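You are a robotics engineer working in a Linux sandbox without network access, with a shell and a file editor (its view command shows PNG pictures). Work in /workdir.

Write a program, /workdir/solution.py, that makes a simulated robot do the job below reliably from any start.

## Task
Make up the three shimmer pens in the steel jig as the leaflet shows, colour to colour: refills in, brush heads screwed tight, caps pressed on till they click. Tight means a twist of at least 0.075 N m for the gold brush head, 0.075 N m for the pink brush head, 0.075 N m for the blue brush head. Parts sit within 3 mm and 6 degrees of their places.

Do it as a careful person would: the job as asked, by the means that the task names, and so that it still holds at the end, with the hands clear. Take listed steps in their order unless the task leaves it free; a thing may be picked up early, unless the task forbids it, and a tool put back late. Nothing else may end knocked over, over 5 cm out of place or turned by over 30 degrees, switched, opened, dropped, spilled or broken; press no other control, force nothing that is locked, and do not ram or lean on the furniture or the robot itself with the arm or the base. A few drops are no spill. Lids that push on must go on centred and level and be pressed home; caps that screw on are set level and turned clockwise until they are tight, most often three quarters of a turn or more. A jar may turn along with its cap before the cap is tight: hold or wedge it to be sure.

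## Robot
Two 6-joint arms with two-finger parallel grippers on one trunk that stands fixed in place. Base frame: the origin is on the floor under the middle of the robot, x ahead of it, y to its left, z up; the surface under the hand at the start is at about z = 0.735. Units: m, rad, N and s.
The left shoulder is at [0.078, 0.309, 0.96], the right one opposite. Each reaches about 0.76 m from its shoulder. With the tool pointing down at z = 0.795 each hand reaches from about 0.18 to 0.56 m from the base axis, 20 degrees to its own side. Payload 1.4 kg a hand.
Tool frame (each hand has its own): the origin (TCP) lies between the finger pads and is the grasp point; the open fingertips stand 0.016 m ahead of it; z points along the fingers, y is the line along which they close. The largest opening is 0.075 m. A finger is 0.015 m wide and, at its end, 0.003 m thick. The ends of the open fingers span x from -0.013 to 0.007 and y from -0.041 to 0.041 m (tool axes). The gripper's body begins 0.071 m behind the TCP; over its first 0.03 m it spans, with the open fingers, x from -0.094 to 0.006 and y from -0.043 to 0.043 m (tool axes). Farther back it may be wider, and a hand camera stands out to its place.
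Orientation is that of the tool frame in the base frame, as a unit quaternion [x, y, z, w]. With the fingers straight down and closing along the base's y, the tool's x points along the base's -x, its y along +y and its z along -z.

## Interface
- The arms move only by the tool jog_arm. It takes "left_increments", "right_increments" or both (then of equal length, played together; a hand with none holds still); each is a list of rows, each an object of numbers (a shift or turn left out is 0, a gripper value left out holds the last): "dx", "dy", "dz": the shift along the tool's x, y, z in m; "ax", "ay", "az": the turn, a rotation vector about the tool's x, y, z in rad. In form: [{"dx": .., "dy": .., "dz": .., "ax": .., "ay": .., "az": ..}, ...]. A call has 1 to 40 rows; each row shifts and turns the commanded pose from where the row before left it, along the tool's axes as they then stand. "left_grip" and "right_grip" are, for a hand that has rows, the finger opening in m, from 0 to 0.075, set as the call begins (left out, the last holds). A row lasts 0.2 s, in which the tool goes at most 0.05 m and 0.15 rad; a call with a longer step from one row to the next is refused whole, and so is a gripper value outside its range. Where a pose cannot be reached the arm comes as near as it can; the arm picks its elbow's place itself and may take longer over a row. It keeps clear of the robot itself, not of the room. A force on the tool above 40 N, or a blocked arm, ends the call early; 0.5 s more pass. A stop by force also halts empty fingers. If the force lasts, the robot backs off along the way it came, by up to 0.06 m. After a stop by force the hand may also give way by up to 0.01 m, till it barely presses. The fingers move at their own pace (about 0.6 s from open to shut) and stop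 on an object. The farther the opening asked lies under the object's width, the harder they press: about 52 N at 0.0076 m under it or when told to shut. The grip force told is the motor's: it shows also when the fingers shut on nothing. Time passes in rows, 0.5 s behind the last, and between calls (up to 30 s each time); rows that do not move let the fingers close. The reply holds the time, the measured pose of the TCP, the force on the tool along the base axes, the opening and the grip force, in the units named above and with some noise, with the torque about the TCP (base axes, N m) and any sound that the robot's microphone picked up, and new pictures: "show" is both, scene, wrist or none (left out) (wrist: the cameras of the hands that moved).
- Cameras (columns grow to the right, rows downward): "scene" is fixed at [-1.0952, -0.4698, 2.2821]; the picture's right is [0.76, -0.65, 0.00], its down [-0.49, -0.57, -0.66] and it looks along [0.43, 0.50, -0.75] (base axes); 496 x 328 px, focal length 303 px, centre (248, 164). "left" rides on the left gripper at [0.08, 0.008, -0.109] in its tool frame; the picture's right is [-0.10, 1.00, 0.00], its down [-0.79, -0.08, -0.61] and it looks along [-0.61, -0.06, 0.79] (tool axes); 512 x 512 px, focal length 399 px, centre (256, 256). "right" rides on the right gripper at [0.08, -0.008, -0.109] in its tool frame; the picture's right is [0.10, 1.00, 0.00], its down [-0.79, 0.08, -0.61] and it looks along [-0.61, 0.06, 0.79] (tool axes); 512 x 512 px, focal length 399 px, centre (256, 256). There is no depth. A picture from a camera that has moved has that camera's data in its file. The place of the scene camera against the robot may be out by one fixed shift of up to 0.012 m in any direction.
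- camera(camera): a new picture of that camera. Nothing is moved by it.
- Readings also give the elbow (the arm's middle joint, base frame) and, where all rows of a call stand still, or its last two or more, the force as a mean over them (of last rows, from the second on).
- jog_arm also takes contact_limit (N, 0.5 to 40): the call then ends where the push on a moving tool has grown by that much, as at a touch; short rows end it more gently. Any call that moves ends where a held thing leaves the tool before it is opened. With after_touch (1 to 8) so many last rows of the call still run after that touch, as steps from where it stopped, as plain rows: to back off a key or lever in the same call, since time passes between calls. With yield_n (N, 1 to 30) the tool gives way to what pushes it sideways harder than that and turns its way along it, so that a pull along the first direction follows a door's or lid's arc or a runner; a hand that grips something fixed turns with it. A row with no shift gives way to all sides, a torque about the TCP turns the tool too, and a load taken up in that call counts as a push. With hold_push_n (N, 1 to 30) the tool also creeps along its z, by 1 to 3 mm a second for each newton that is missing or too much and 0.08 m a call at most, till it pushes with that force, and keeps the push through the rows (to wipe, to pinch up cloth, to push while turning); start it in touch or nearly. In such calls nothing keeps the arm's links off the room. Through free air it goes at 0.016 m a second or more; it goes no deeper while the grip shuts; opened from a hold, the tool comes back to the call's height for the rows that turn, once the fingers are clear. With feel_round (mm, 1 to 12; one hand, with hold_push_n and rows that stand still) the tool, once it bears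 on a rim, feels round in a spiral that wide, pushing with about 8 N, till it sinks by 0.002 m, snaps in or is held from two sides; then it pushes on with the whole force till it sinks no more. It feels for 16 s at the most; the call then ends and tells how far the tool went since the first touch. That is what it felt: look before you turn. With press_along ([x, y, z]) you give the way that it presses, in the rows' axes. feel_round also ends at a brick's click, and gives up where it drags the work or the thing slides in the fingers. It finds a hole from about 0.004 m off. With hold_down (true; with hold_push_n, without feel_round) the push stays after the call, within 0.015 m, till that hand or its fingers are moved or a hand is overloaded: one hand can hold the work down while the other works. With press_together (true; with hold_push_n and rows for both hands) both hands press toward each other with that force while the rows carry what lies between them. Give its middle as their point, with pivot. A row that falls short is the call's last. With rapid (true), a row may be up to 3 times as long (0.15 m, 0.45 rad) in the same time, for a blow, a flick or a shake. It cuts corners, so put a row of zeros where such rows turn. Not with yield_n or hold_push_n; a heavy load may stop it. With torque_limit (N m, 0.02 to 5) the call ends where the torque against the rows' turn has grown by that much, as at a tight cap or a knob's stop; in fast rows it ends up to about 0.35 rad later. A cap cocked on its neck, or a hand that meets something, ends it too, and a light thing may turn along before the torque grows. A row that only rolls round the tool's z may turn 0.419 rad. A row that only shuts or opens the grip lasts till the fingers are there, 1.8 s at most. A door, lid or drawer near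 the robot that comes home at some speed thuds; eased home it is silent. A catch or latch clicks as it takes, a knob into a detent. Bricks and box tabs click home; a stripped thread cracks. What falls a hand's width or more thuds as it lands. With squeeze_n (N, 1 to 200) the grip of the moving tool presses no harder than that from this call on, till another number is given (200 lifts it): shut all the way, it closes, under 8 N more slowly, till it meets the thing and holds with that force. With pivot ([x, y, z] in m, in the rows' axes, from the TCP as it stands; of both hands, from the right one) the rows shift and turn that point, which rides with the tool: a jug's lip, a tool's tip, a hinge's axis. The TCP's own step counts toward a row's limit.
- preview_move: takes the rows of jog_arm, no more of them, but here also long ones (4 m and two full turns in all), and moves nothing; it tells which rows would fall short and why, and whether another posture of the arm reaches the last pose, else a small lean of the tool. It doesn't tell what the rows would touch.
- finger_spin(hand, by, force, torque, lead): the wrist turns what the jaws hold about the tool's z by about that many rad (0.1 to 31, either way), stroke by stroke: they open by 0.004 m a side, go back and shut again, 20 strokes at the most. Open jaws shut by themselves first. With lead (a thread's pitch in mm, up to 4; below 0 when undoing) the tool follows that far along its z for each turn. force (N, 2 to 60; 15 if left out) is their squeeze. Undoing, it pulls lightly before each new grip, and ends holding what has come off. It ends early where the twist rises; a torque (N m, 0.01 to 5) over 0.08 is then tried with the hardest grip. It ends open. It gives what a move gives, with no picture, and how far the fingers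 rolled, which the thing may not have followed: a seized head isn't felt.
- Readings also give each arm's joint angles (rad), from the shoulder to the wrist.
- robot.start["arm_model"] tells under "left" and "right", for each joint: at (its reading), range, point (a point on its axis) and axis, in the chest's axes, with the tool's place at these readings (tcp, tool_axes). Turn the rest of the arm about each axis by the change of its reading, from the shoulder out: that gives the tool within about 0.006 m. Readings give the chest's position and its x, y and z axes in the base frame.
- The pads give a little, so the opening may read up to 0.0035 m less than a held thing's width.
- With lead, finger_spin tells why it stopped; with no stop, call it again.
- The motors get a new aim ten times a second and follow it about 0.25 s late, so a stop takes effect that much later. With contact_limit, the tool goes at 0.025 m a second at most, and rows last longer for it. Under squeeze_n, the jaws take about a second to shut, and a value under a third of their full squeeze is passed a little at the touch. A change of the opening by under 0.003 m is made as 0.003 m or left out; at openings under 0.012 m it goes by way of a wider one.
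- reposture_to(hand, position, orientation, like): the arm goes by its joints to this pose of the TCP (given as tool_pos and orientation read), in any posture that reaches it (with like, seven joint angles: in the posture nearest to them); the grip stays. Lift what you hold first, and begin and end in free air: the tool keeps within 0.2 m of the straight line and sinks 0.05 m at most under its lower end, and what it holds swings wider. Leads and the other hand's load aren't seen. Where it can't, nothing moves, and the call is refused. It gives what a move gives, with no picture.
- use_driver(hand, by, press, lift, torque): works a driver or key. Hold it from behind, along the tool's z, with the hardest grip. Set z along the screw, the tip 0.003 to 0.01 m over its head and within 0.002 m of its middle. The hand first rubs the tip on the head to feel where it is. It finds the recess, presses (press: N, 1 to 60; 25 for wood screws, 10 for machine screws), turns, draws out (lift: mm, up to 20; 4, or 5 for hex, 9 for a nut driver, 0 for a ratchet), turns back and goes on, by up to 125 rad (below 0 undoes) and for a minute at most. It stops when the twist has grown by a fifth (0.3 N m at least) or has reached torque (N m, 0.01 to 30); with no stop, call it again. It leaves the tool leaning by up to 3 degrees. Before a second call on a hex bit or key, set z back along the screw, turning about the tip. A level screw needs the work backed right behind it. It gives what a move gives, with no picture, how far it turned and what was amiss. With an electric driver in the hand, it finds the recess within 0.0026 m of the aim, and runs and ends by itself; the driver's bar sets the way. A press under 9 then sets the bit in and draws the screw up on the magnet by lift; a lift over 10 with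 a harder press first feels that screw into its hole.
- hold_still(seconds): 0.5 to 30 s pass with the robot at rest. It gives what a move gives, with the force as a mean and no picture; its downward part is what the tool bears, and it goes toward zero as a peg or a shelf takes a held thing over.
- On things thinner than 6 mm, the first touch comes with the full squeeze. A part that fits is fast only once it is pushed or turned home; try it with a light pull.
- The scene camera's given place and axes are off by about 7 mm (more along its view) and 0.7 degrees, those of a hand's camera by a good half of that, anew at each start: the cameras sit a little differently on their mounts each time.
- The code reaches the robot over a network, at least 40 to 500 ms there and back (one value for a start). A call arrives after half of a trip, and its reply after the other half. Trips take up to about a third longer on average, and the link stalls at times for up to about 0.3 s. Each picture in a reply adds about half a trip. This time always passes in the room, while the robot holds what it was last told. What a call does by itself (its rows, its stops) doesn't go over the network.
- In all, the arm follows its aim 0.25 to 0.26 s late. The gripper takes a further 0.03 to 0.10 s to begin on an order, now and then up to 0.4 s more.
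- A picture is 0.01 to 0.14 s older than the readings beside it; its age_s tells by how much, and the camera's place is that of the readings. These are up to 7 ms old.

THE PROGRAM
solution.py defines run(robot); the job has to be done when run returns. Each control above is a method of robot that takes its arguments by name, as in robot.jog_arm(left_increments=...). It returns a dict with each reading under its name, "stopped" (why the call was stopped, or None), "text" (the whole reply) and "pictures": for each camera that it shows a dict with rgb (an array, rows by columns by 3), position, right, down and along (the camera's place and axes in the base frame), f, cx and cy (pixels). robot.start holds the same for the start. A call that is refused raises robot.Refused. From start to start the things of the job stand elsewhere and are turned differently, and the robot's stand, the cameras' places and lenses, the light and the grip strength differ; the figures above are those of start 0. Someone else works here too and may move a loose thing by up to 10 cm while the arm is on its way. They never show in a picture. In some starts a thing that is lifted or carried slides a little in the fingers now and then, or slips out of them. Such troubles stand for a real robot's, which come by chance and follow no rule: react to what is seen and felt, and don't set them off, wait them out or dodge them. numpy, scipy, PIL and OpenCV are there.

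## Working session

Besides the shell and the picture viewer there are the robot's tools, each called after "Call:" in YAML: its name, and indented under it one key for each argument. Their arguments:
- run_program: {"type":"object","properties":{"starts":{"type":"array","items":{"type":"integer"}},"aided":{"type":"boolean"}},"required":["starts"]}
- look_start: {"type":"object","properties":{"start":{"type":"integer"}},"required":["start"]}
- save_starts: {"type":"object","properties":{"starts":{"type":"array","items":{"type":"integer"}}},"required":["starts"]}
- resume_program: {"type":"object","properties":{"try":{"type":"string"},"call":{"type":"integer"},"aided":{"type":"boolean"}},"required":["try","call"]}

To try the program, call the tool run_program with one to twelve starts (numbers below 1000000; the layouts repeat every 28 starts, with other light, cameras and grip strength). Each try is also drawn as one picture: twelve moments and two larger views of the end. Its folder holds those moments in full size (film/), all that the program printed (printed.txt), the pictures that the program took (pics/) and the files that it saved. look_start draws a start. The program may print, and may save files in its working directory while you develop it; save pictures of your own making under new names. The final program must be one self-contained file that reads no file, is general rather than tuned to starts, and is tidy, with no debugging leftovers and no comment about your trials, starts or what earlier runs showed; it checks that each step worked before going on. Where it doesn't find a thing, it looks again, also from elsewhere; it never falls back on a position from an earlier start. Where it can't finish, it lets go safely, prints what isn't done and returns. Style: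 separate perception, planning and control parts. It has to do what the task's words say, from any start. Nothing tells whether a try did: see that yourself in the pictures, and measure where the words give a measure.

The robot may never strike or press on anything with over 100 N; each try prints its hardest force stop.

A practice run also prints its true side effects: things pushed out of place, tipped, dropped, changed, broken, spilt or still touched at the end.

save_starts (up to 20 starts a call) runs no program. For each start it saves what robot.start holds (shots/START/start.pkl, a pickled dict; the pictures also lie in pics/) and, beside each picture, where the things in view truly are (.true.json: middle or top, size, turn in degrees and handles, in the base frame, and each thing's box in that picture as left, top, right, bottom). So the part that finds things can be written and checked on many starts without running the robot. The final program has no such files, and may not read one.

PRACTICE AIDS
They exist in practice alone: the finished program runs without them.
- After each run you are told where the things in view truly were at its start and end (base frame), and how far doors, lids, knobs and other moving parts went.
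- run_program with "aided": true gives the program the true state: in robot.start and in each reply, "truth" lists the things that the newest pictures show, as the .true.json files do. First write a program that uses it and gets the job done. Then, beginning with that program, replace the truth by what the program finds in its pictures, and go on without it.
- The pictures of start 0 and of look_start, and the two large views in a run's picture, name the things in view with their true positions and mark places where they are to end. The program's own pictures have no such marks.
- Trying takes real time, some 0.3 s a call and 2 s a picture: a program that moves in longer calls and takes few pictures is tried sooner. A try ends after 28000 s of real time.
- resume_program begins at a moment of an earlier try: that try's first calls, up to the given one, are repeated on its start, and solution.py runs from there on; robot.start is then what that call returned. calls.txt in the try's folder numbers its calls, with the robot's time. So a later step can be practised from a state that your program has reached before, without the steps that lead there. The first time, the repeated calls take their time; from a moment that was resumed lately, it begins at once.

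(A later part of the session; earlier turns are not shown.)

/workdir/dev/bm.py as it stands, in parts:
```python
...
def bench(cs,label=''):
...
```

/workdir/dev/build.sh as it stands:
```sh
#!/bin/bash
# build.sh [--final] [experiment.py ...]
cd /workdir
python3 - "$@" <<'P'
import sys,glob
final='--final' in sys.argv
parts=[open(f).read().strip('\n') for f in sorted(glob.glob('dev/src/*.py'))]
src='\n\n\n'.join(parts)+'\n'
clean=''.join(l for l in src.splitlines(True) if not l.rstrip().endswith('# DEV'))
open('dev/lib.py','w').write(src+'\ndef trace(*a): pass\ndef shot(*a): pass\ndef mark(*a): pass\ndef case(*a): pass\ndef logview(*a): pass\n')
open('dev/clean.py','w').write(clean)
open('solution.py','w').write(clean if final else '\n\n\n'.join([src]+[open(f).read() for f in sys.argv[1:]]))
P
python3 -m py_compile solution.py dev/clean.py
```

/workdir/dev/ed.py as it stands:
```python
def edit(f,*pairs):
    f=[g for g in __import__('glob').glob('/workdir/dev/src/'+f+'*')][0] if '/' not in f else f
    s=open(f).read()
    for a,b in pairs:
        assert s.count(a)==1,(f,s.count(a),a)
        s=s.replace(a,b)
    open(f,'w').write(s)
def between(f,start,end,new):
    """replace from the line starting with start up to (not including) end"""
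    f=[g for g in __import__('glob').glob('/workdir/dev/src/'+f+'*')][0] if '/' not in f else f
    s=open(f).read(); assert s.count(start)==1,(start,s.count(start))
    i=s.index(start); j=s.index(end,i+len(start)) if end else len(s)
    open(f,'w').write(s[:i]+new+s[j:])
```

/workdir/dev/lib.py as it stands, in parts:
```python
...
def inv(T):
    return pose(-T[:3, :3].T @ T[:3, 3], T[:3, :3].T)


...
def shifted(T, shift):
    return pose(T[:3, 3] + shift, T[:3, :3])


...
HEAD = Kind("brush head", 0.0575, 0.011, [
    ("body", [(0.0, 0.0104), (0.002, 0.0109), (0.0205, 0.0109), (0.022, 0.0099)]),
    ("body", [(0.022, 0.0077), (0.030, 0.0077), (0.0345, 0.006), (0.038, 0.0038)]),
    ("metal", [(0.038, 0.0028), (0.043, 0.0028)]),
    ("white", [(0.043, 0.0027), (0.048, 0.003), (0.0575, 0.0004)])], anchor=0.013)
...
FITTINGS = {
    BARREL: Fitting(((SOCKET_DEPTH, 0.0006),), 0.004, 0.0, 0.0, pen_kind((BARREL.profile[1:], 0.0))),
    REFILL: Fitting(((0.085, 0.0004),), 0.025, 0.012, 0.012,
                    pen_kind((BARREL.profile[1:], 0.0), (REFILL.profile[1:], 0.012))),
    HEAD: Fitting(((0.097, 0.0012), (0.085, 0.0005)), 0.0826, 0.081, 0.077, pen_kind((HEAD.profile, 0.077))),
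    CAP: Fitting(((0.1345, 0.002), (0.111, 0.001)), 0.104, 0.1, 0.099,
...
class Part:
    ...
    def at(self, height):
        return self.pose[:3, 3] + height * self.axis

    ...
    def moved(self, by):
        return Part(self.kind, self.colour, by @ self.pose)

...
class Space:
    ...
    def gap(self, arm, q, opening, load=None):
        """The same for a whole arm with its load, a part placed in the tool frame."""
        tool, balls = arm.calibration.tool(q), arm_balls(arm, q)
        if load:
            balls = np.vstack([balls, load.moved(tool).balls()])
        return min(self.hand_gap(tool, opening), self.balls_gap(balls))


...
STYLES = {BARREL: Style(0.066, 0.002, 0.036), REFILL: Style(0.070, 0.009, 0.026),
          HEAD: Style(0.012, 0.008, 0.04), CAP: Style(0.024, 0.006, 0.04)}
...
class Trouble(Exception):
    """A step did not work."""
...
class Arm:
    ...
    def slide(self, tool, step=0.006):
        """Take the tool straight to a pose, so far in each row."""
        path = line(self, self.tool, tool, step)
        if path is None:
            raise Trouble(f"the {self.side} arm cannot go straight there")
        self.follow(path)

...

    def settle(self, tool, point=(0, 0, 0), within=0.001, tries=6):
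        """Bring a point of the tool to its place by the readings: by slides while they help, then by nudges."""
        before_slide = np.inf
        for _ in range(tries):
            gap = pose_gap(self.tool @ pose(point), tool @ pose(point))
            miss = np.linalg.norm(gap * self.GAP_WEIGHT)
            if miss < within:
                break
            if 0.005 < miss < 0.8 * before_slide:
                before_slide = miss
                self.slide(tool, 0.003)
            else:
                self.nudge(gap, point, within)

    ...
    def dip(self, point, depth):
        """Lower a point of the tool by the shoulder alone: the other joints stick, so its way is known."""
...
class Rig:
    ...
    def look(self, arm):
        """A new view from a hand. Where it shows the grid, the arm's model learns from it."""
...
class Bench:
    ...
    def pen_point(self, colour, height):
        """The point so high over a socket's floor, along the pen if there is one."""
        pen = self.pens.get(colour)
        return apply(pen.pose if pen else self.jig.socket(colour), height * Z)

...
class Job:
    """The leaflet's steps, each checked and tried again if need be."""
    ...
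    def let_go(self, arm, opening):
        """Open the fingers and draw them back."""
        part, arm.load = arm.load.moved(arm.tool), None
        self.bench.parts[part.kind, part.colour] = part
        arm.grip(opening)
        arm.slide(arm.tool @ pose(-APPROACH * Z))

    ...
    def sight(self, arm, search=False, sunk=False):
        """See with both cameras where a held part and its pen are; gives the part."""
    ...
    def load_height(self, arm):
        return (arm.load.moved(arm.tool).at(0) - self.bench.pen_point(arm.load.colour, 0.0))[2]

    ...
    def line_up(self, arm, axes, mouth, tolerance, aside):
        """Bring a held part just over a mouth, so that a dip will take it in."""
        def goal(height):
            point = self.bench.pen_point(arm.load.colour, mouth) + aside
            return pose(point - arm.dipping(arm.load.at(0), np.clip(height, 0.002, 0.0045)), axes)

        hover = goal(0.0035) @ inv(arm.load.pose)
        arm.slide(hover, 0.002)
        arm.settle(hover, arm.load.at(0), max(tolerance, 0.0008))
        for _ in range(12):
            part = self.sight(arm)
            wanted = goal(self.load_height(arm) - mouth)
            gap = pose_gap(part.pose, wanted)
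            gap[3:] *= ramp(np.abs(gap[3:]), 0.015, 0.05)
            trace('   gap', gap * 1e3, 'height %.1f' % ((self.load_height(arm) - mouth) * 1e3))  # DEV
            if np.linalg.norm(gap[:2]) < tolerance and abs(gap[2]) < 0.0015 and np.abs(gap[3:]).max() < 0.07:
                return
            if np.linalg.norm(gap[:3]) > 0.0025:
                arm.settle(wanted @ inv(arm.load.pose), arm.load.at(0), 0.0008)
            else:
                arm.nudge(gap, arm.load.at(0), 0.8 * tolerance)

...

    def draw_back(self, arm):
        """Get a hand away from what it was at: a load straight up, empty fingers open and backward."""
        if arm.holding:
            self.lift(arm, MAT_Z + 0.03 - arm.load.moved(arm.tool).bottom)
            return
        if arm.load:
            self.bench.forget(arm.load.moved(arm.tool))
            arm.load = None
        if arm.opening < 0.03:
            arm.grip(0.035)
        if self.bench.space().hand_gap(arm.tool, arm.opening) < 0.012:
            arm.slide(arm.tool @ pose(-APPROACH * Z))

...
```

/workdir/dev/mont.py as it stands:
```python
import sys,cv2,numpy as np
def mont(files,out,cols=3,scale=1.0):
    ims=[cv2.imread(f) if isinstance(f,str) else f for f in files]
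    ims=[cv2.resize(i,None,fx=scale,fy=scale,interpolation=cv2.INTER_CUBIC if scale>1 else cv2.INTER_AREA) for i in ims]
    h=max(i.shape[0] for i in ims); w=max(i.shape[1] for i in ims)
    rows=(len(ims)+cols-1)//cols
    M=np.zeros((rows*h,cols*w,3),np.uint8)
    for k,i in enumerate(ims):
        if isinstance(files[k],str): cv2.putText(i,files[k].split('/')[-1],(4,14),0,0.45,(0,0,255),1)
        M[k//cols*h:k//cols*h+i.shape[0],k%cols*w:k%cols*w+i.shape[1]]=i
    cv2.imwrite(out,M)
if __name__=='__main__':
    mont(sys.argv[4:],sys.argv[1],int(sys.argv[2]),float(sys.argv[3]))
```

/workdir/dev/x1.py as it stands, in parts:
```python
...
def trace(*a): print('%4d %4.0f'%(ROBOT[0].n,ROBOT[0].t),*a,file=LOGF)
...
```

```bash
cd /workdir && awk '$1>=880 && $1<=1010' runs/041_start71/trace.txt | cut -c1-210; ls runs/041_start71/snap09[0-9]* | tr '\n' ' '
```

```text
 884 1335 options blue [[(0.89, [422.0, -274.0]), (0.42, [429.0, -252.0]), (0.4, [430.0, -268.0])], [(0.46, [424.0, -261.0]), (0.44, [426.0, -266.0])]]
 884 1335 direct blue brush head right [ 421.85 -273.53  752.1 ] [-0.2  -0.98  0.04] cost 0.00 lean 60 open 0.040 
 888 1343  pre True support 0.91 presence 0.97 [-0.43  0.09 -0.    0.21 -0.03 22.93]
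 890 1346  slid [-2.65  3.9  -3.51  2.17  4.04 11.09]
 893 1349  settled [ 0.62 -0.39 -0.98  0.83 -0.91  0.87]
 894 1352  width 0.0204
 904 1370   sight pen ['0.00', '0.86/170 d0.79[-0.25  0.36  1.09]', '0.89/113 d0.52[ 0.08 -0.22  0.92]'] part 0.75 173 [ -0.21   0.16   1.44 -23.54  43.22 -64.05]
 912 1379   sight pen ['0.00', '0.90/190 dinf[-1.03  1.09  0.04]', '0.89/107 d0.53[ 0.   -0.22  0.8 ]'] part 0.78 182 [ 0.35 -0.06 -0.46 -9.68 -2.95 -0.23]
 912 1379    gap [ 0.99 -2.09 -0.    0.    0.    0.  ] height 3.4
 915 1381   sight pen ['0.00', '0.88/190 dinf[ 0.9  -1.05 -0.01]', '0.87/103 d0.52[ 0.04 -0.24  0.91]'] part 0.80 190 [ 0.02  0.04 -0.13  8.68 -8.18  0.26]
 915 1381    gap [-0.23 -0.11 -0.    0.03  0.    0.  ] height 2.3
 919 1383   sight pen ['0.00', '0.89/188 d0.91[-0.27  0.17  0.72]', '0.93/97 d0.52[ 0.05 -0.2   0.82]'] part 0.82 182 [ 0.    0.01 -0.02 -6.99  8.74 -0.25]
 919 1383    dipped [-1.11 -0.82 -6.77]
 930 1394   sight pen ['0.00', '0.80/162 d0.99[ 0.06 -0.12  0.18]', '0.72/75 d0.51[ 0.14 -0.63  2.2 ]'] part 0.66 148 [-0.52 -0.37  0.33  0.48  6.9  -0.09]
 930 1394    gap [ 1.05  0.8  -0.    0.   -0.    0.  ] height 4.3
 933 1396   sight pen ['0.00', '0.79/162 dinf[-0.14  0.14 -0.09]', '0.73/77 d0.50[ 0.15 -0.57  2.02]'] part 0.65 146 [-0.02 -0.09 -0.18 -1.05 -1.26  0.01]
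 933 1396    gap [ 1.05  0.88 -0.    0.   -0.    0.  ] height 4.1
 936 1398   sight pen ['0.00', '0.80/163 dinf[-0.04  0.01  0.  ]', '0.73/77 d0.52[ 0.12 -0.58  2.01]'] part 0.68 154 [ 0.09  0.14 -0.02  4.48 -2.7   0.02]
 936 1398    gap [ 1.01  0.74 -0.    0.   -0.    0.  ] height 4.1
 939 1400   sight pen ['0.00', '0.80/163 dinf[-0.44  0.46 -0.11]', '0.74/78 d0.53[ 0.17 -0.55  1.99]'] part 0.66 147 [ 0.08  0.08  0.16 -2.88  3.53 -0.01]
 939 1400    gap [ 0.96  0.68 -0.    0.   -0.    0.  ] height 4.2
 942 1402   sight pen ['0.00', '0.80/164 dinf[ 0.01 -0.04 -0.01]', '0.71/75 d0.53[ 0.15 -0.57  2.02]'] part 0.65 147 [-0.1  -0.11 -0.07  0.2  -0.44 -0.01]
 942 1402    gap [ 1.05  0.78 -0.    0.   -0.    0.  ] height 4.1
 945 1404   sight pen ['0.00', '0.79/174 d0.95[ 0.53 -0.17 -2.76]', '0.75/78 d0.53[ 0.21 -0.51  1.92]'] part 0.51 115 [-0.34 -0.25  0.44 -9.07 11.12 -0.1 ]
 945 1404 TROUBLE brush head blue the blue brush head is not to be made out in the fingers
 958 1422   sight pen ['0.00', '0.52/98 dinf[ 2.26 -2.49 -0.14]', '0.53/65 d0.41[ 1.    2.93 -4.12]'] part 0.72 157 [  1.63   1.36  -0.51   8.77 -19.94   0.05]
 966 1431   sight pen ['0.00', '0.65/142 dinf[ 0.52 -0.39 -3.76]', '0.59/65 d0.42[ 2.29  1.35 -0.41]'] part 0.53 116 [-0.07  0.09  0.52 -5.01 14.1   0.07]
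 966 1431 TROUBLE brush head blue the blue brush head is not to be made out in the fingers
 988 1468 options blue [[(0.8, [419.0, -227.0])], [(0.42, [419.0, -219.0])]]
 988 1468 direct blue brush head right [ 418.65 -226.77  751.53] [ 0.02 -1.    0.02] cost 0.00 lean 61 open 0.040 
 992 1475  pre True support 0.94 presence 0.86 [-0.29  0.15 -0.01 -0.11  0.02  6.6 ]
 994 1479  slid [-1.02  3.49 -2.87  5.29  5.64 10.73]
 996 1481  settled [-0.05 -1.14 -0.77 10.83 -1.66  6.6 ]
 997 1483  width 0.0204
1007 1503 TROUBLE brush head blue the place of the blue pen is not as it was
runs/041_start71/snap0904_064.jpg runs/041_start71/snap0904_065.jpg runs/041_start71/snap0930_066.jpg runs/041_start71/snap0930_067.jpg runs/041_start71/snap0933_068.jpg runs/041_start71/snap0933_069.jpg runs/041_start71/snap0936_070.jpg runs/041_start71/snap0936_071.jpg runs/041_start71/snap0939_072.jpg runs/041_start71/snap0939_073.jpg runs/041_start71/snap0942_074.jpg runs/041_start71/snap0942_075.jpg runs/041_start71/snap0945_076.jpg runs/041_start71/snap0945_077.jpg runs/041_start71/snap0958_078.jpg runs/041_start71/snap0958_079.jpg runs/041_start71/snap0966_080.jpg runs/041_start71/snap0966_081.jpg runs/041_start71/snap0988_082.jpg runs/041_start71/snap0988_083.jpg runs/041_start71/snap0992_084.jpg 
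```

```bash
cd /workdir && r=runs/041_start71; python3 dev/mont.py /tmp/m.png 4 1.0 $r/snap0904_064.jpg $r/snap0930_066.jpg $r/snap0945_076.jpg $r/snap0958_078.jpg $r/snap0904_065.jpg $r/snap0930_067.jpg $r/snap0945_077.jpg $r/snap0958_079.jpg
```

```text
(no output)
```

View /tmp/m.png

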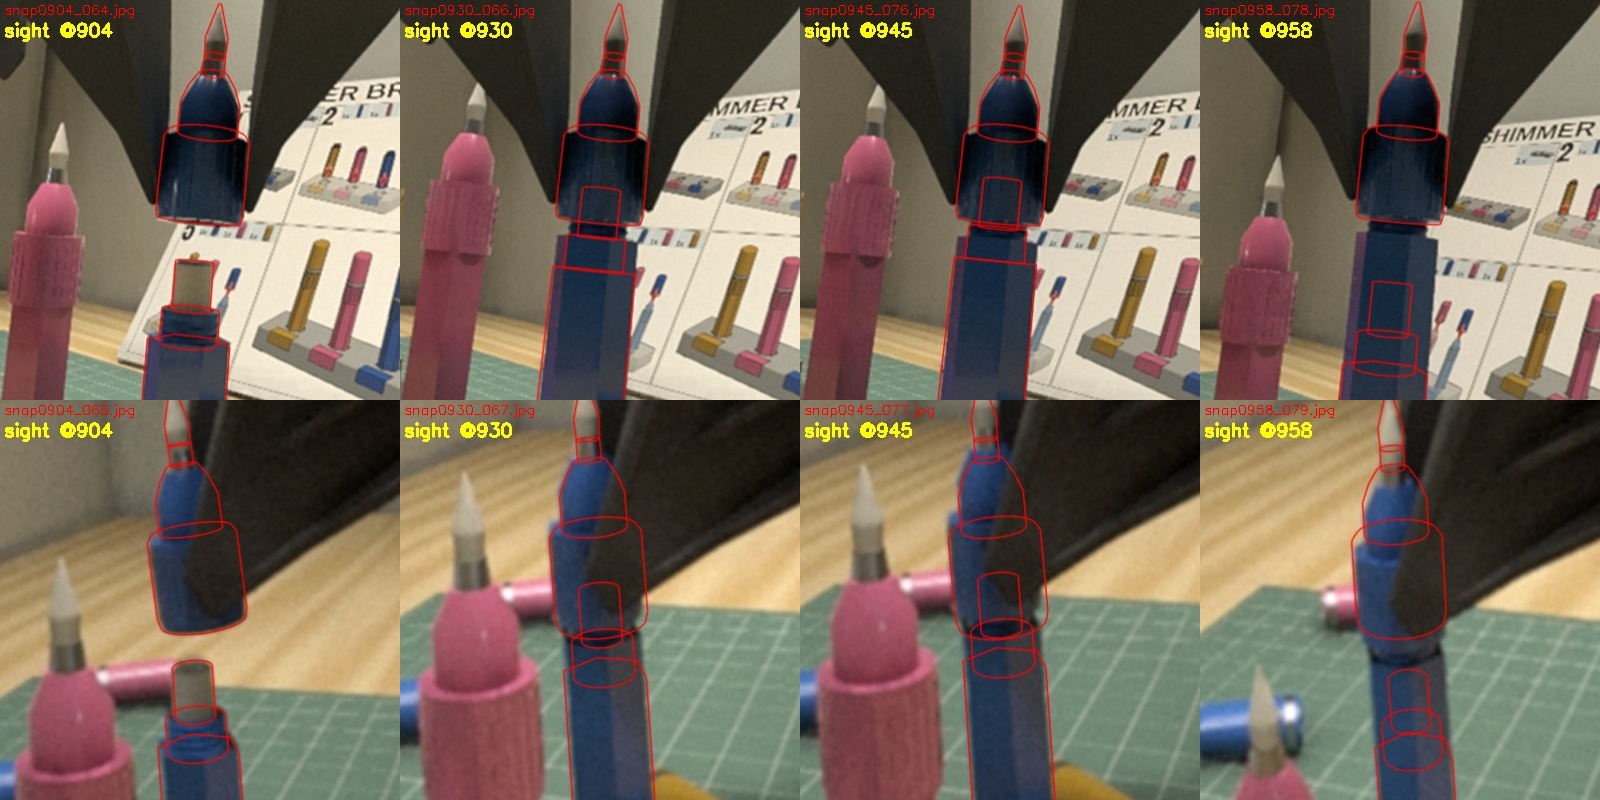

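```bash
cd /workdir/dev && cat > /tmp/ed1.py <<'E'
from ed import *
edit('07',
('''    def settle(self, tool, point=(0, 0, 0), within=0.001, tries=6):
        """Bring a point of the tool to its place by the readings: by slides while they help, then by nudges."""
''','''    def settle(self, tool, point=(0, 0, 0), within=0.001, tries=6, under=np.inf):
        """Bring a point of the tool to its place by the readings: by slides while they help, then by nudges.

        A point that has got so far 'under' its place is left there.
        """
'''),
("            if miss < within:\n","            if miss < within or gap[2] > under:\n"))
edit('09',
('''        """Bring a held part just over a mouth, so that a dip will take it in."""
''','''        """Bring a held part just over a mouth, so that a dip will take it in; one that sinks in by itself stays."""
'''),
("""        hover = goal(0.0035) @ inv(arm.load.pose)
        arm.slide(hover, 0.002)
        arm.settle(hover, arm.load.at(0), max(tolerance, 0.0008))
        for _ in range(12):
            part = self.sight(arm)
""","""        arm.settle(goal(0.0035) @ inv(arm.load.pose), arm.load.at(0), max(tolerance, 0.0008), tries=7, under=0.006)
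        for _ in range(12):
            if self.load_height(arm) < mouth - 0.0025:
                trace('   SUNK by itself')  # DEV
                return
            part = self.sight(arm)
"""),
("arm.settle(wanted @ inv(arm.load.pose), arm.load.at(0), 0.0008)","arm.settle(wanted @ inv(arm.load.pose), arm.load.at(0), 0.0008, under=0.006)"),
('''    def draw_back(self, arm):
        """Get a hand away from what it was at: a load straight up, empty fingers open and backward."""
        if arm.holding:
''','''    def may_have_caught(self, arm):
        """Whether a held part is a head so far down its pen that the thread may have taken."""
        load, fitting = arm.load.moved(arm.tool), FITTINGS[HEAD]
        miss = load.at(0) - self.bench.pen_point(load.colour, fitting.mouths[0][0])
        return load.kind is HEAD and load.upright and miss[2] < -0.0025 and np.linalg.norm(miss[:2]) < 0.004

    def draw_back(self, arm):
        """Get a hand away from what it was at: a load straight up, empty fingers open and backward.

        A head that could pull its pen out of the jig is set down on it instead.
        """
        if arm.holding and self.may_have_caught(arm):
            trace('  SET DOWN', self.load_height(arm))  # DEV
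            arm.dip(arm.load.at(0), max(self.load_height(arm) - FITTINGS[HEAD].rest, 0.001))
            self.let_go(arm, STYLES[HEAD].opening)
        if arm.holding:
'''))
E
PYTHONPATH=. python3 /tmp/ed1.py && cat > e62.py <<'E'
_lu=Job.line_up; _enter=Job.enter; DONE=set()
def line_up(self,arm,axes,mouth,tolerance,aside):
    c=arm.load.colour
    if arm.load.kind is HEAD and mouth<0.09 and c=='gold' and c not in DONE:
        DONE.add(c); _lu(self,arm,axes,mouth,tolerance,np.array([0.0012,0.0,0])); raise Trouble('INJECT over the rim, off centre')
    if arm.load.kind is HEAD and mouth<0.09 and c=='pink' and c not in DONE:
        DONE.add(c); raise Trouble('INJECT after first mouth')
    _lu(self,arm,axes,mouth,tolerance,aside)
def enter(self,arm,axes,mouth,tolerance):
    _enter(self,arm,axes,mouth,tolerance); c=arm.load.colour
    if arm.load.kind is HEAD and mouth<0.09 and c=='blue' and c not in DONE:
        DONE.add(c); arm.dip(arm.load.at(0),0.003); arm.slide(shifted(arm.tool,0.007*Z),0.002); self.rig.look(arm); trace('height',self.load_height(arm)); raise Trouble('INJECT caught and lifted')
Job.line_up=line_up; Job.enter=enter
E
cd ..; cat dev/x0.py dev/e62.py > dev/x1.py; dev/build.sh dev/x1.py
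```

```text
(no output)
```

Call:
run_program:
  starts: [71,57,55,61,66,4]

```text
start 71: the program ran to its end; ended at 2328 s after 1557 calls; force stops 0; side effects: none; picture: runs/042_start71/film.png
truly, at the start (base frame, m): gold pen barrel middle [0.47, 0.3, 0.783], turned -90.0 degrees; gold shimmer refill middle [0.57, 0.245, 0.783], turned -90.0 degrees; pink pen barrel middle [0.47, 0.245, 0.783], turned -90.0 degrees; pink shimmer refill middle [0.57, 0.355, 0.783], turned -90.0 degrees; blue pen barrel middle [0.47, 0.355, 0.783], turned -90.0 degrees; gold brush head middle [0.522, -0.181, 0.752], turned -152.0 degrees; gold pen cap middle [0.507, -0.042, 0.752], turned 149.0 degrees; pink brush head middle [0.4, -0.076, 0.752], turned 178.0 degrees; blue brush head middle [0.419, -0.264, 0.752], turned -102.0 degrees; blue pen cap middle [0.631, -0.1, 0.752], turned 21.0 degrees; steel pen jig middle [0.505, 0.08, 0.756], turned -90.0 degrees; green project board middle [0.555, 0.08, 0.749], turned -90.0 degrees
truly, at the end (base frame, m): blue pen barrel middle [0.505, 0.02, 0.791], turned -152.0 degrees; pink pen cap middle [0.637, -0.226, 0.752], turned -62.0 degrees; blue brush head middle [0.505, 0.02, 0.856], turned -127.0 degrees; blue pen cap middle [0.505, 0.02, 0.87], turned -137.0 degrees; steel pen jig middle [0.505, 0.08, 0.756], turned -90.0 degrees; green project board middle [0.555, 0.08, 0.749], turned -90.0 degrees; blue t-shirt middle [0.391, -0.656, 0.765], its own corners (two of the hem, then the upper outer ends) [[0.359, -0.668, 0.744], [0.385, -0.674, 0.736], [0.449, -0.743, 0.736], [0.364, -0.557, 0.737]], the middle of its top edge [0.435, -0.64, 0.737], 21% lying open
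Not done: the pink brush head (the place of the pink pen is not as it was).
Not done: the pink cap (not reached).

start 57: the program ran to its end; ended at 2179 s after 1351 calls; force stops 0; side effects: none; picture: runs/042_start57/film.png
truly, at the start (base frame, m): gold pen barrel middle [0.47, 0.2, 0.783], turned -90.0 degrees; gold shimmer refill middle [0.57, 0.145, 0.783], turned -90.0 degrees; pink pen barrel middle [0.47, 0.145, 0.783], turned -90.0 degrees; blue pen barrel middle [0.47, 0.255, 0.783], turned -90.0 degrees; pink pen cap middle [0.598, -0.437, 0.746], turned -99.0 degrees; blue brush head middle [0.41, -0.263, 0.752], turned -161.0 degrees; blue t-shirt middle [0.391, -0.756, 0.765], its own corners (two of the hem, then the upper outer ends) [[0.359, -0.768, 0.744], [0.385, -0.774, 0.736], [0.45, -0.843, 0.736], [0.364, -0.657, 0.737]], the middle of its top edge [0.435, -0.74, 0.737], 21% lying open
truly, at the end (base frame, m): pink pen barrel middle [0.505, -0.02, 0.791], turned -153.0 degrees; blue pen barrel middle [0.505, -0.08, 0.791], turned -153.0 degrees; gold brush head middle [0.505, 0.04, 0.856], turned -86.0 degrees; gold pen cap middle [0.505, 0.04, 0.87], turned -167.0 degrees; pink brush head middle [0.505, -0.02, 0.856], turned -162.0 degrees; pink pen cap middle [0.505, -0.02, 0.87], turned -106.0 degrees; blue brush head middle [0.505, -0.08, 0.856], turned -139.0 degrees; blue pen cap middle [0.505, -0.08, 0.87], turned -173.0 degrees; steel pen jig middle [0.505, -0.02, 0.756], turned -90.0 degrees; green project board middle [0.555, -0.02, 0.749], turned -90.0 degrees
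All three pens are made up: refills in, heads tight, caps clicked.

start 55: the program ran to its end; ended at 2174 s after 1378 calls; force stops 0; side effects: none; picture: runs/042_start55/film.png
truly, at the start (base frame, m): gold pen barrel middle [0.47, 0.2, 0.783], turned -90.0 degrees; pink pen barrel middle [0.47, 0.145, 0.783], turned -90.0 degrees; gold pen cap middle [0.643, -0.289, 0.752], turned 75.0 degrees; blue brush head middle [0.438, -0.234, 0.752], turned 73.0 degrees; blue t-shirt middle [0.391, -0.756, 0.765], its own corners (two of the hem, then the upper outer ends) [[0.359, -0.768, 0.744], [0.385, -0.774, 0.736], [0.45, -0.843, 0.736], [0.364, -0.657, 0.737]], the middle of its top edge [0.435, -0.74, 0.737], 21% lying open
truly, at the end (base frame, m): gold pen barrel middle [0.505, 0.04, 0.791], turned -93.0 degrees; pink pen barrel middle [0.505, -0.02, 0.791], turned -149.0 degrees; blue pen barrel middle [0.505, -0.08, 0.791], turned -154.0 degrees; gold brush head middle [0.505, 0.04, 0.856], turned -157.0 degrees; gold pen cap middle [0.505, 0.04, 0.87], turned -163.0 degrees; pink brush head middle [0.505, -0.02, 0.856], turned 168.0 degrees; pink pen cap middle [0.505, -0.02, 0.87], turned -139.0 degrees; blue brush head middle [0.505, -0.08, 0.856], turned -173.0 degrees; blue pen cap middle [0.505, -0.08, 0.87], turned -109.0 degrees; steel pen jig middle [0.505, -0.02, 0.756], turned -90.0 degrees; green project board middle [0.555, -0.02, 0.749], turned -90.0 degrees
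All three pens are made up: refills in, heads tight, caps clicked.

start 61: the program ran to its end; ended at 2786 s after 1742 calls; force stops 0; side effects: none; picture: runs/042_start61/film.png
truly, at the start (base frame, m): gold pen barrel middle [0.47, 0.3, 0.783], turned -90.0 degrees; pink pen barrel middle [0.47, 0.245, 0.783], turned -90.0 degrees; pink shimmer refill middle [0.57, 0.355, 0.783], turned -90.0 degrees; blue pen barrel middle [0.47, 0.355, 0.783], turned -90.0 degrees; blue shimmer refill middle [0.57, 0.3, 0.783], turned -90.0 degrees; gold brush head middle [0.41, -0.28, 0.743], turned -163.0 degrees; gold pen cap middle [0.589, -0.118, 0.751], turned 127.0 degrees; pink brush head middle [0.442, -0.053, 0.752], turned 151.0 degrees; pink pen cap middle [0.6, -0.329, 0.746], turned -117.0 degrees; blue brush head middle [0.368, -0.193, 0.745], turned 142.0 degrees; blue pen cap middle [0.638, -0.065, 0.752], turned 155.0 degrees; steel pen jig middle [0.505, 0.08, 0.756], turned -90.0 degrees; green project board middle [0.555, 0.08, 0.749], turned -90.0 degrees
truly, at the end (base frame, m): pink pen barrel middle [0.424, 0.368, 0.751], turned 169.0 degrees; blue pen barrel middle [0.505, 0.02, 0.791], turned -154.0 degrees; gold pen cap middle [0.505, 0.14, 0.87], turned -150.0 degrees; pink pen cap middle [0.6, -0.329, 0.746], turned -117.0 degrees; blue brush head middle [0.505, 0.02, 0.856], turned 163.0 degrees; blue pen cap middle [0.505, 0.02, 0.87], turned -130.0 degrees; steel pen jig middle [0.505, 0.08, 0.756], turned -90.0 degrees; green project board middle [0.555, 0.08, 0.749], turned -90.0 degrees; blue t-shirt middle [0.391, -0.656, 0.765], its own corners (two of the hem, then the upper outer ends) [[0.359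, -0.668, 0.744], [0.385, -0.674, 0.736], [0.449, -0.743, 0.736], [0.364, -0.557, 0.737]], the middle of its top edge [0.435, -0.64, 0.737], 21% lying open
Not done: the pink brush head (the place of the pink pen is not as it was).
Not done: the pink cap (not reached).

start 66: the program ran to its end; ended at 2103 s after 1285 calls; force stops 0; side effects: none; picture: runs/042_start66/film.png
truly, at the start (base frame, m): gold pen barrel middle [0.47, 0.1, 0.783], turned -90.0 degrees; gold shimmer refill middle [0.57, 0.045, 0.783], turned -90.0 degrees; pink pen barrel middle [0.47, 0.045, 0.783], turned -90.0 degrees; blue pen barrel middle [0.47, 0.155, 0.783], turned -90.0 degrees; blue shimmer refill middle [0.57, 0.1, 0.783], turned -90.0 degrees; gold brush head middle [0.343, -0.307, 0.743], turned 28.0 degrees; gold pen cap middle [0.619, -0.28, 0.752], turned -148.0 degrees; pink brush head middle [0.4, -0.252, 0.752], turned -127.0 degrees; pink pen cap middle [0.521, -0.289, 0.752], turned -22.0 degrees; blue brush head middle [0.463, -0.44, 0.752], turned -76.0 degrees; blue pen cap middle [0.662, -0.369, 0.752], turned 56.0 degrees; steel pen jig middle [0.505, -0.12, 0.756], turned -90.0 degrees; green project board middle [0.555, -0.12, 0.749], turned -90.0 degrees
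truly, at the end (base frame, m): pink pen barrel middle [0.505, -0.12, 0.791], turned -93.0 degrees; blue pen barrel middle [0.505, -0.18, 0.791], turned -154.0 degrees; gold pen cap middle [0.506, -0.06, 0.87], turned -136.0 degrees; pink brush head middle [0.505, -0.12, 0.856], turned -151.0 degrees; pink pen cap middle [0.505, -0.12, 0.87], turned -174.0 degrees; blue brush head middle [0.505, -0.18, 0.856], turned -158.0 degrees; blue pen cap middle [0.505, -0.18, 0.87], turned -93.0 degrees; steel pen jig middle [0.505, -0.12, 0.756], turned -90.0 degrees; green project board middle [0.555, -0.12, 0.749], turned -90.0 degrees
All three pens are made up: refills in, heads tight, caps clicked.

start 4: the program ran to its end; ended at 2164 s after 1425 calls; force stops 0; side effects: none; picture: runs/042_start4/film.png
truly, at the start (base frame, m): gold pen barrel middle [0.47, 0.25, 0.783], turned -90.0 degrees; pink pen barrel middle [0.47, 0.195, 0.783], turned -90.0 degrees; blue pen barrel middle [0.47, 0.305, 0.783], turned -90.0 degrees; gold brush head middle [0.354, -0.222, 0.743], turned 34.0 degrees; gold pen cap middle [0.541, -0.106, 0.751], turned 140.0 degrees; pink brush head middle [0.358, -0.115, 0.743], turned -128.0 degrees; pink pen cap middle [0.65, -0.284, 0.752], turned -70.0 degrees; blue brush head middle [0.511, -0.23, 0.752], turned 170.0 degrees; blue pen cap middle [0.575, -0.286, 0.752], turned -98.0 degrees; steel pen jig middle [0.505, 0.03, 0.756], turned -90.0 degrees; green project board middle [0.555, 0.03, 0.749], turned -90.0 degrees
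truly, at the end (base frame, m): blue pen barrel middle [0.505, -0.03, 0.791], turned -152.0 degrees; gold pen cap middle [0.505, 0.09, 0.87], turned 45.0 degrees; pink brush head middle [0.505, 0.03, 0.856], turned 94.0 degrees; pink pen cap middle [0.505, 0.03, 0.87], turned -167.0 degrees; blue brush head middle [0.505, -0.03, 0.856], turned -137.0 degrees; blue pen cap middle [0.505, -0.03, 0.87], turned 165.0 degrees; steel pen jig middle [0.505, 0.03, 0.756], turned -90.0 degrees; green project board middle [0.555, 0.03, 0.749], turned -90.0 degrees; blue t-shirt middle [0.391, -0.706, 0.765], its own corners (two of the hem, then the upper outer ends) [[0.359, -0.718, 0.744], [0.385, -0.725, 0.736], [0.449, -0.793, 0.736], [0.364, -0.607, 0.737]], the middle of its top edge [0.435, -0.69, 0.737], 21% lying open
All three pens are made up: refills in, heads tight, caps clicked.
```

```bash
cd /workdir && cat dev/e62.py && ls runs/042_start71 | head -80 && wc -l dev/src/*
```

```text
_lu=Job.line_up; _enter=Job.enter; DONE=set()
def line_up(self,arm,axes,mouth,tolerance,aside):
    c=arm.load.colour
    if arm.load.kind is HEAD and mouth<0.09 and c=='gold' and c not in DONE:
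        DONE.add(c); _lu(self,arm,axes,mouth,tolerance,np.array([0.0012,0.0,0])); raise Trouble('INJECT over the rim, off centre')
    if arm.load.kind is HEAD and mouth<0.09 and c=='pink' and c not in DONE:
        DONE.add(c); raise Trouble('INJECT after first mouth')
    _lu(self,arm,axes,mouth,tolerance,aside)
def enter(self,arm,axes,mouth,tolerance):
    _enter(self,arm,axes,mouth,tolerance); c=arm.load.colour
    if arm.load.kind is HEAD and mouth<0.09 and c=='blue' and c not in DONE:
        DONE.add(c); arm.dip(arm.load.at(0),0.003); arm.slide(shifted(arm.tool,0.007*Z),0.002); self.rig.look(arm); trace('height',self.load_height(arm)); raise Trouble('INJECT caught and lifted')
Job.line_up=line_up; Job.enter=enter
calls.txt
cases.pkl
film
film.png
pics
printed.txt
snap0096_001.jpg
snap0112_002.jpg
snap0112_003.jpg
snap0138_004.jpg
snap0138_005.jpg
snap0145_006.jpg
snap0159_007.jpg
snap0159_008.jpg
snap0170_009.jpg
snap0170_010.jpg
snap0198_011.jpg
snap0198_012.jpg
snap0205_013.jpg
snap0220_014.jpg
snap0220_015.jpg
snap0243_016.jpg
snap0243_017.jpg
snap0250_018.jpg
snap0265_019.jpg
snap0265_020.jpg
snap0292_021.jpg
snap0292_022.jpg
snap0299_023.jpg
snap0316_024.jpg
snap0316_025.jpg
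snap0343_026.jpg
snap0343_027.jpg
snap0350_028.jpg
snap0366_029.jpg
snap0366_030.jpg
snap0384_031.jpg
snap0384_032.jpg
snap0395_033.jpg
snap0395_034.jpg
snap0399_035.jpg
snap0425_036.jpg
snap0425_037.jpg
snap0429_038.jpg
snap0443_039.jpg
snap0443_040.jpg
snap0485_041.jpg
snap0485_042.jpg
snap0489_043.jpg
snap0591_044.jpg
snap0602_045.jpg
snap0602_046.jpg
snap0606_047.jpg
snap0631_048.jpg
snap0631_049.jpg
snap0635_050.jpg
snap0650_051.jpg
snap0650_052.jpg
snap0674_053.jpg
snap0674_054.jpg
snap0678_055.jpg
snap0693_056.jpg
snap0693_057.jpg
snap0738_058.jpg
snap0738_059.jpg
snap0742_060.jpg
snap0756_061.jpg
snap0756_062.jpg
snap0773_063.jpg
snap0773_064.jpg
snap0805_065.jpg
snap0805_066.jpg
snap0847_067.jpg
snap0847_068.jpg
snap0851_069.jpg
snap0865_070.jpg
snap0865_071.jpg
snap0910_072.jpg
snap0910_073.jpg
snap0914_074.jpg
   147 dev/src/01_geometry.py
   213 dev/src/02_things.py
   179 dev/src/03_kinematics.py
   653 dev/src/04_perception.py
   422 dev/src/05_planning.py
   217 dev/src/07_control.py
   304 dev/src/08_bench.py
   448 dev/src/09_job.py
  2583 total
```

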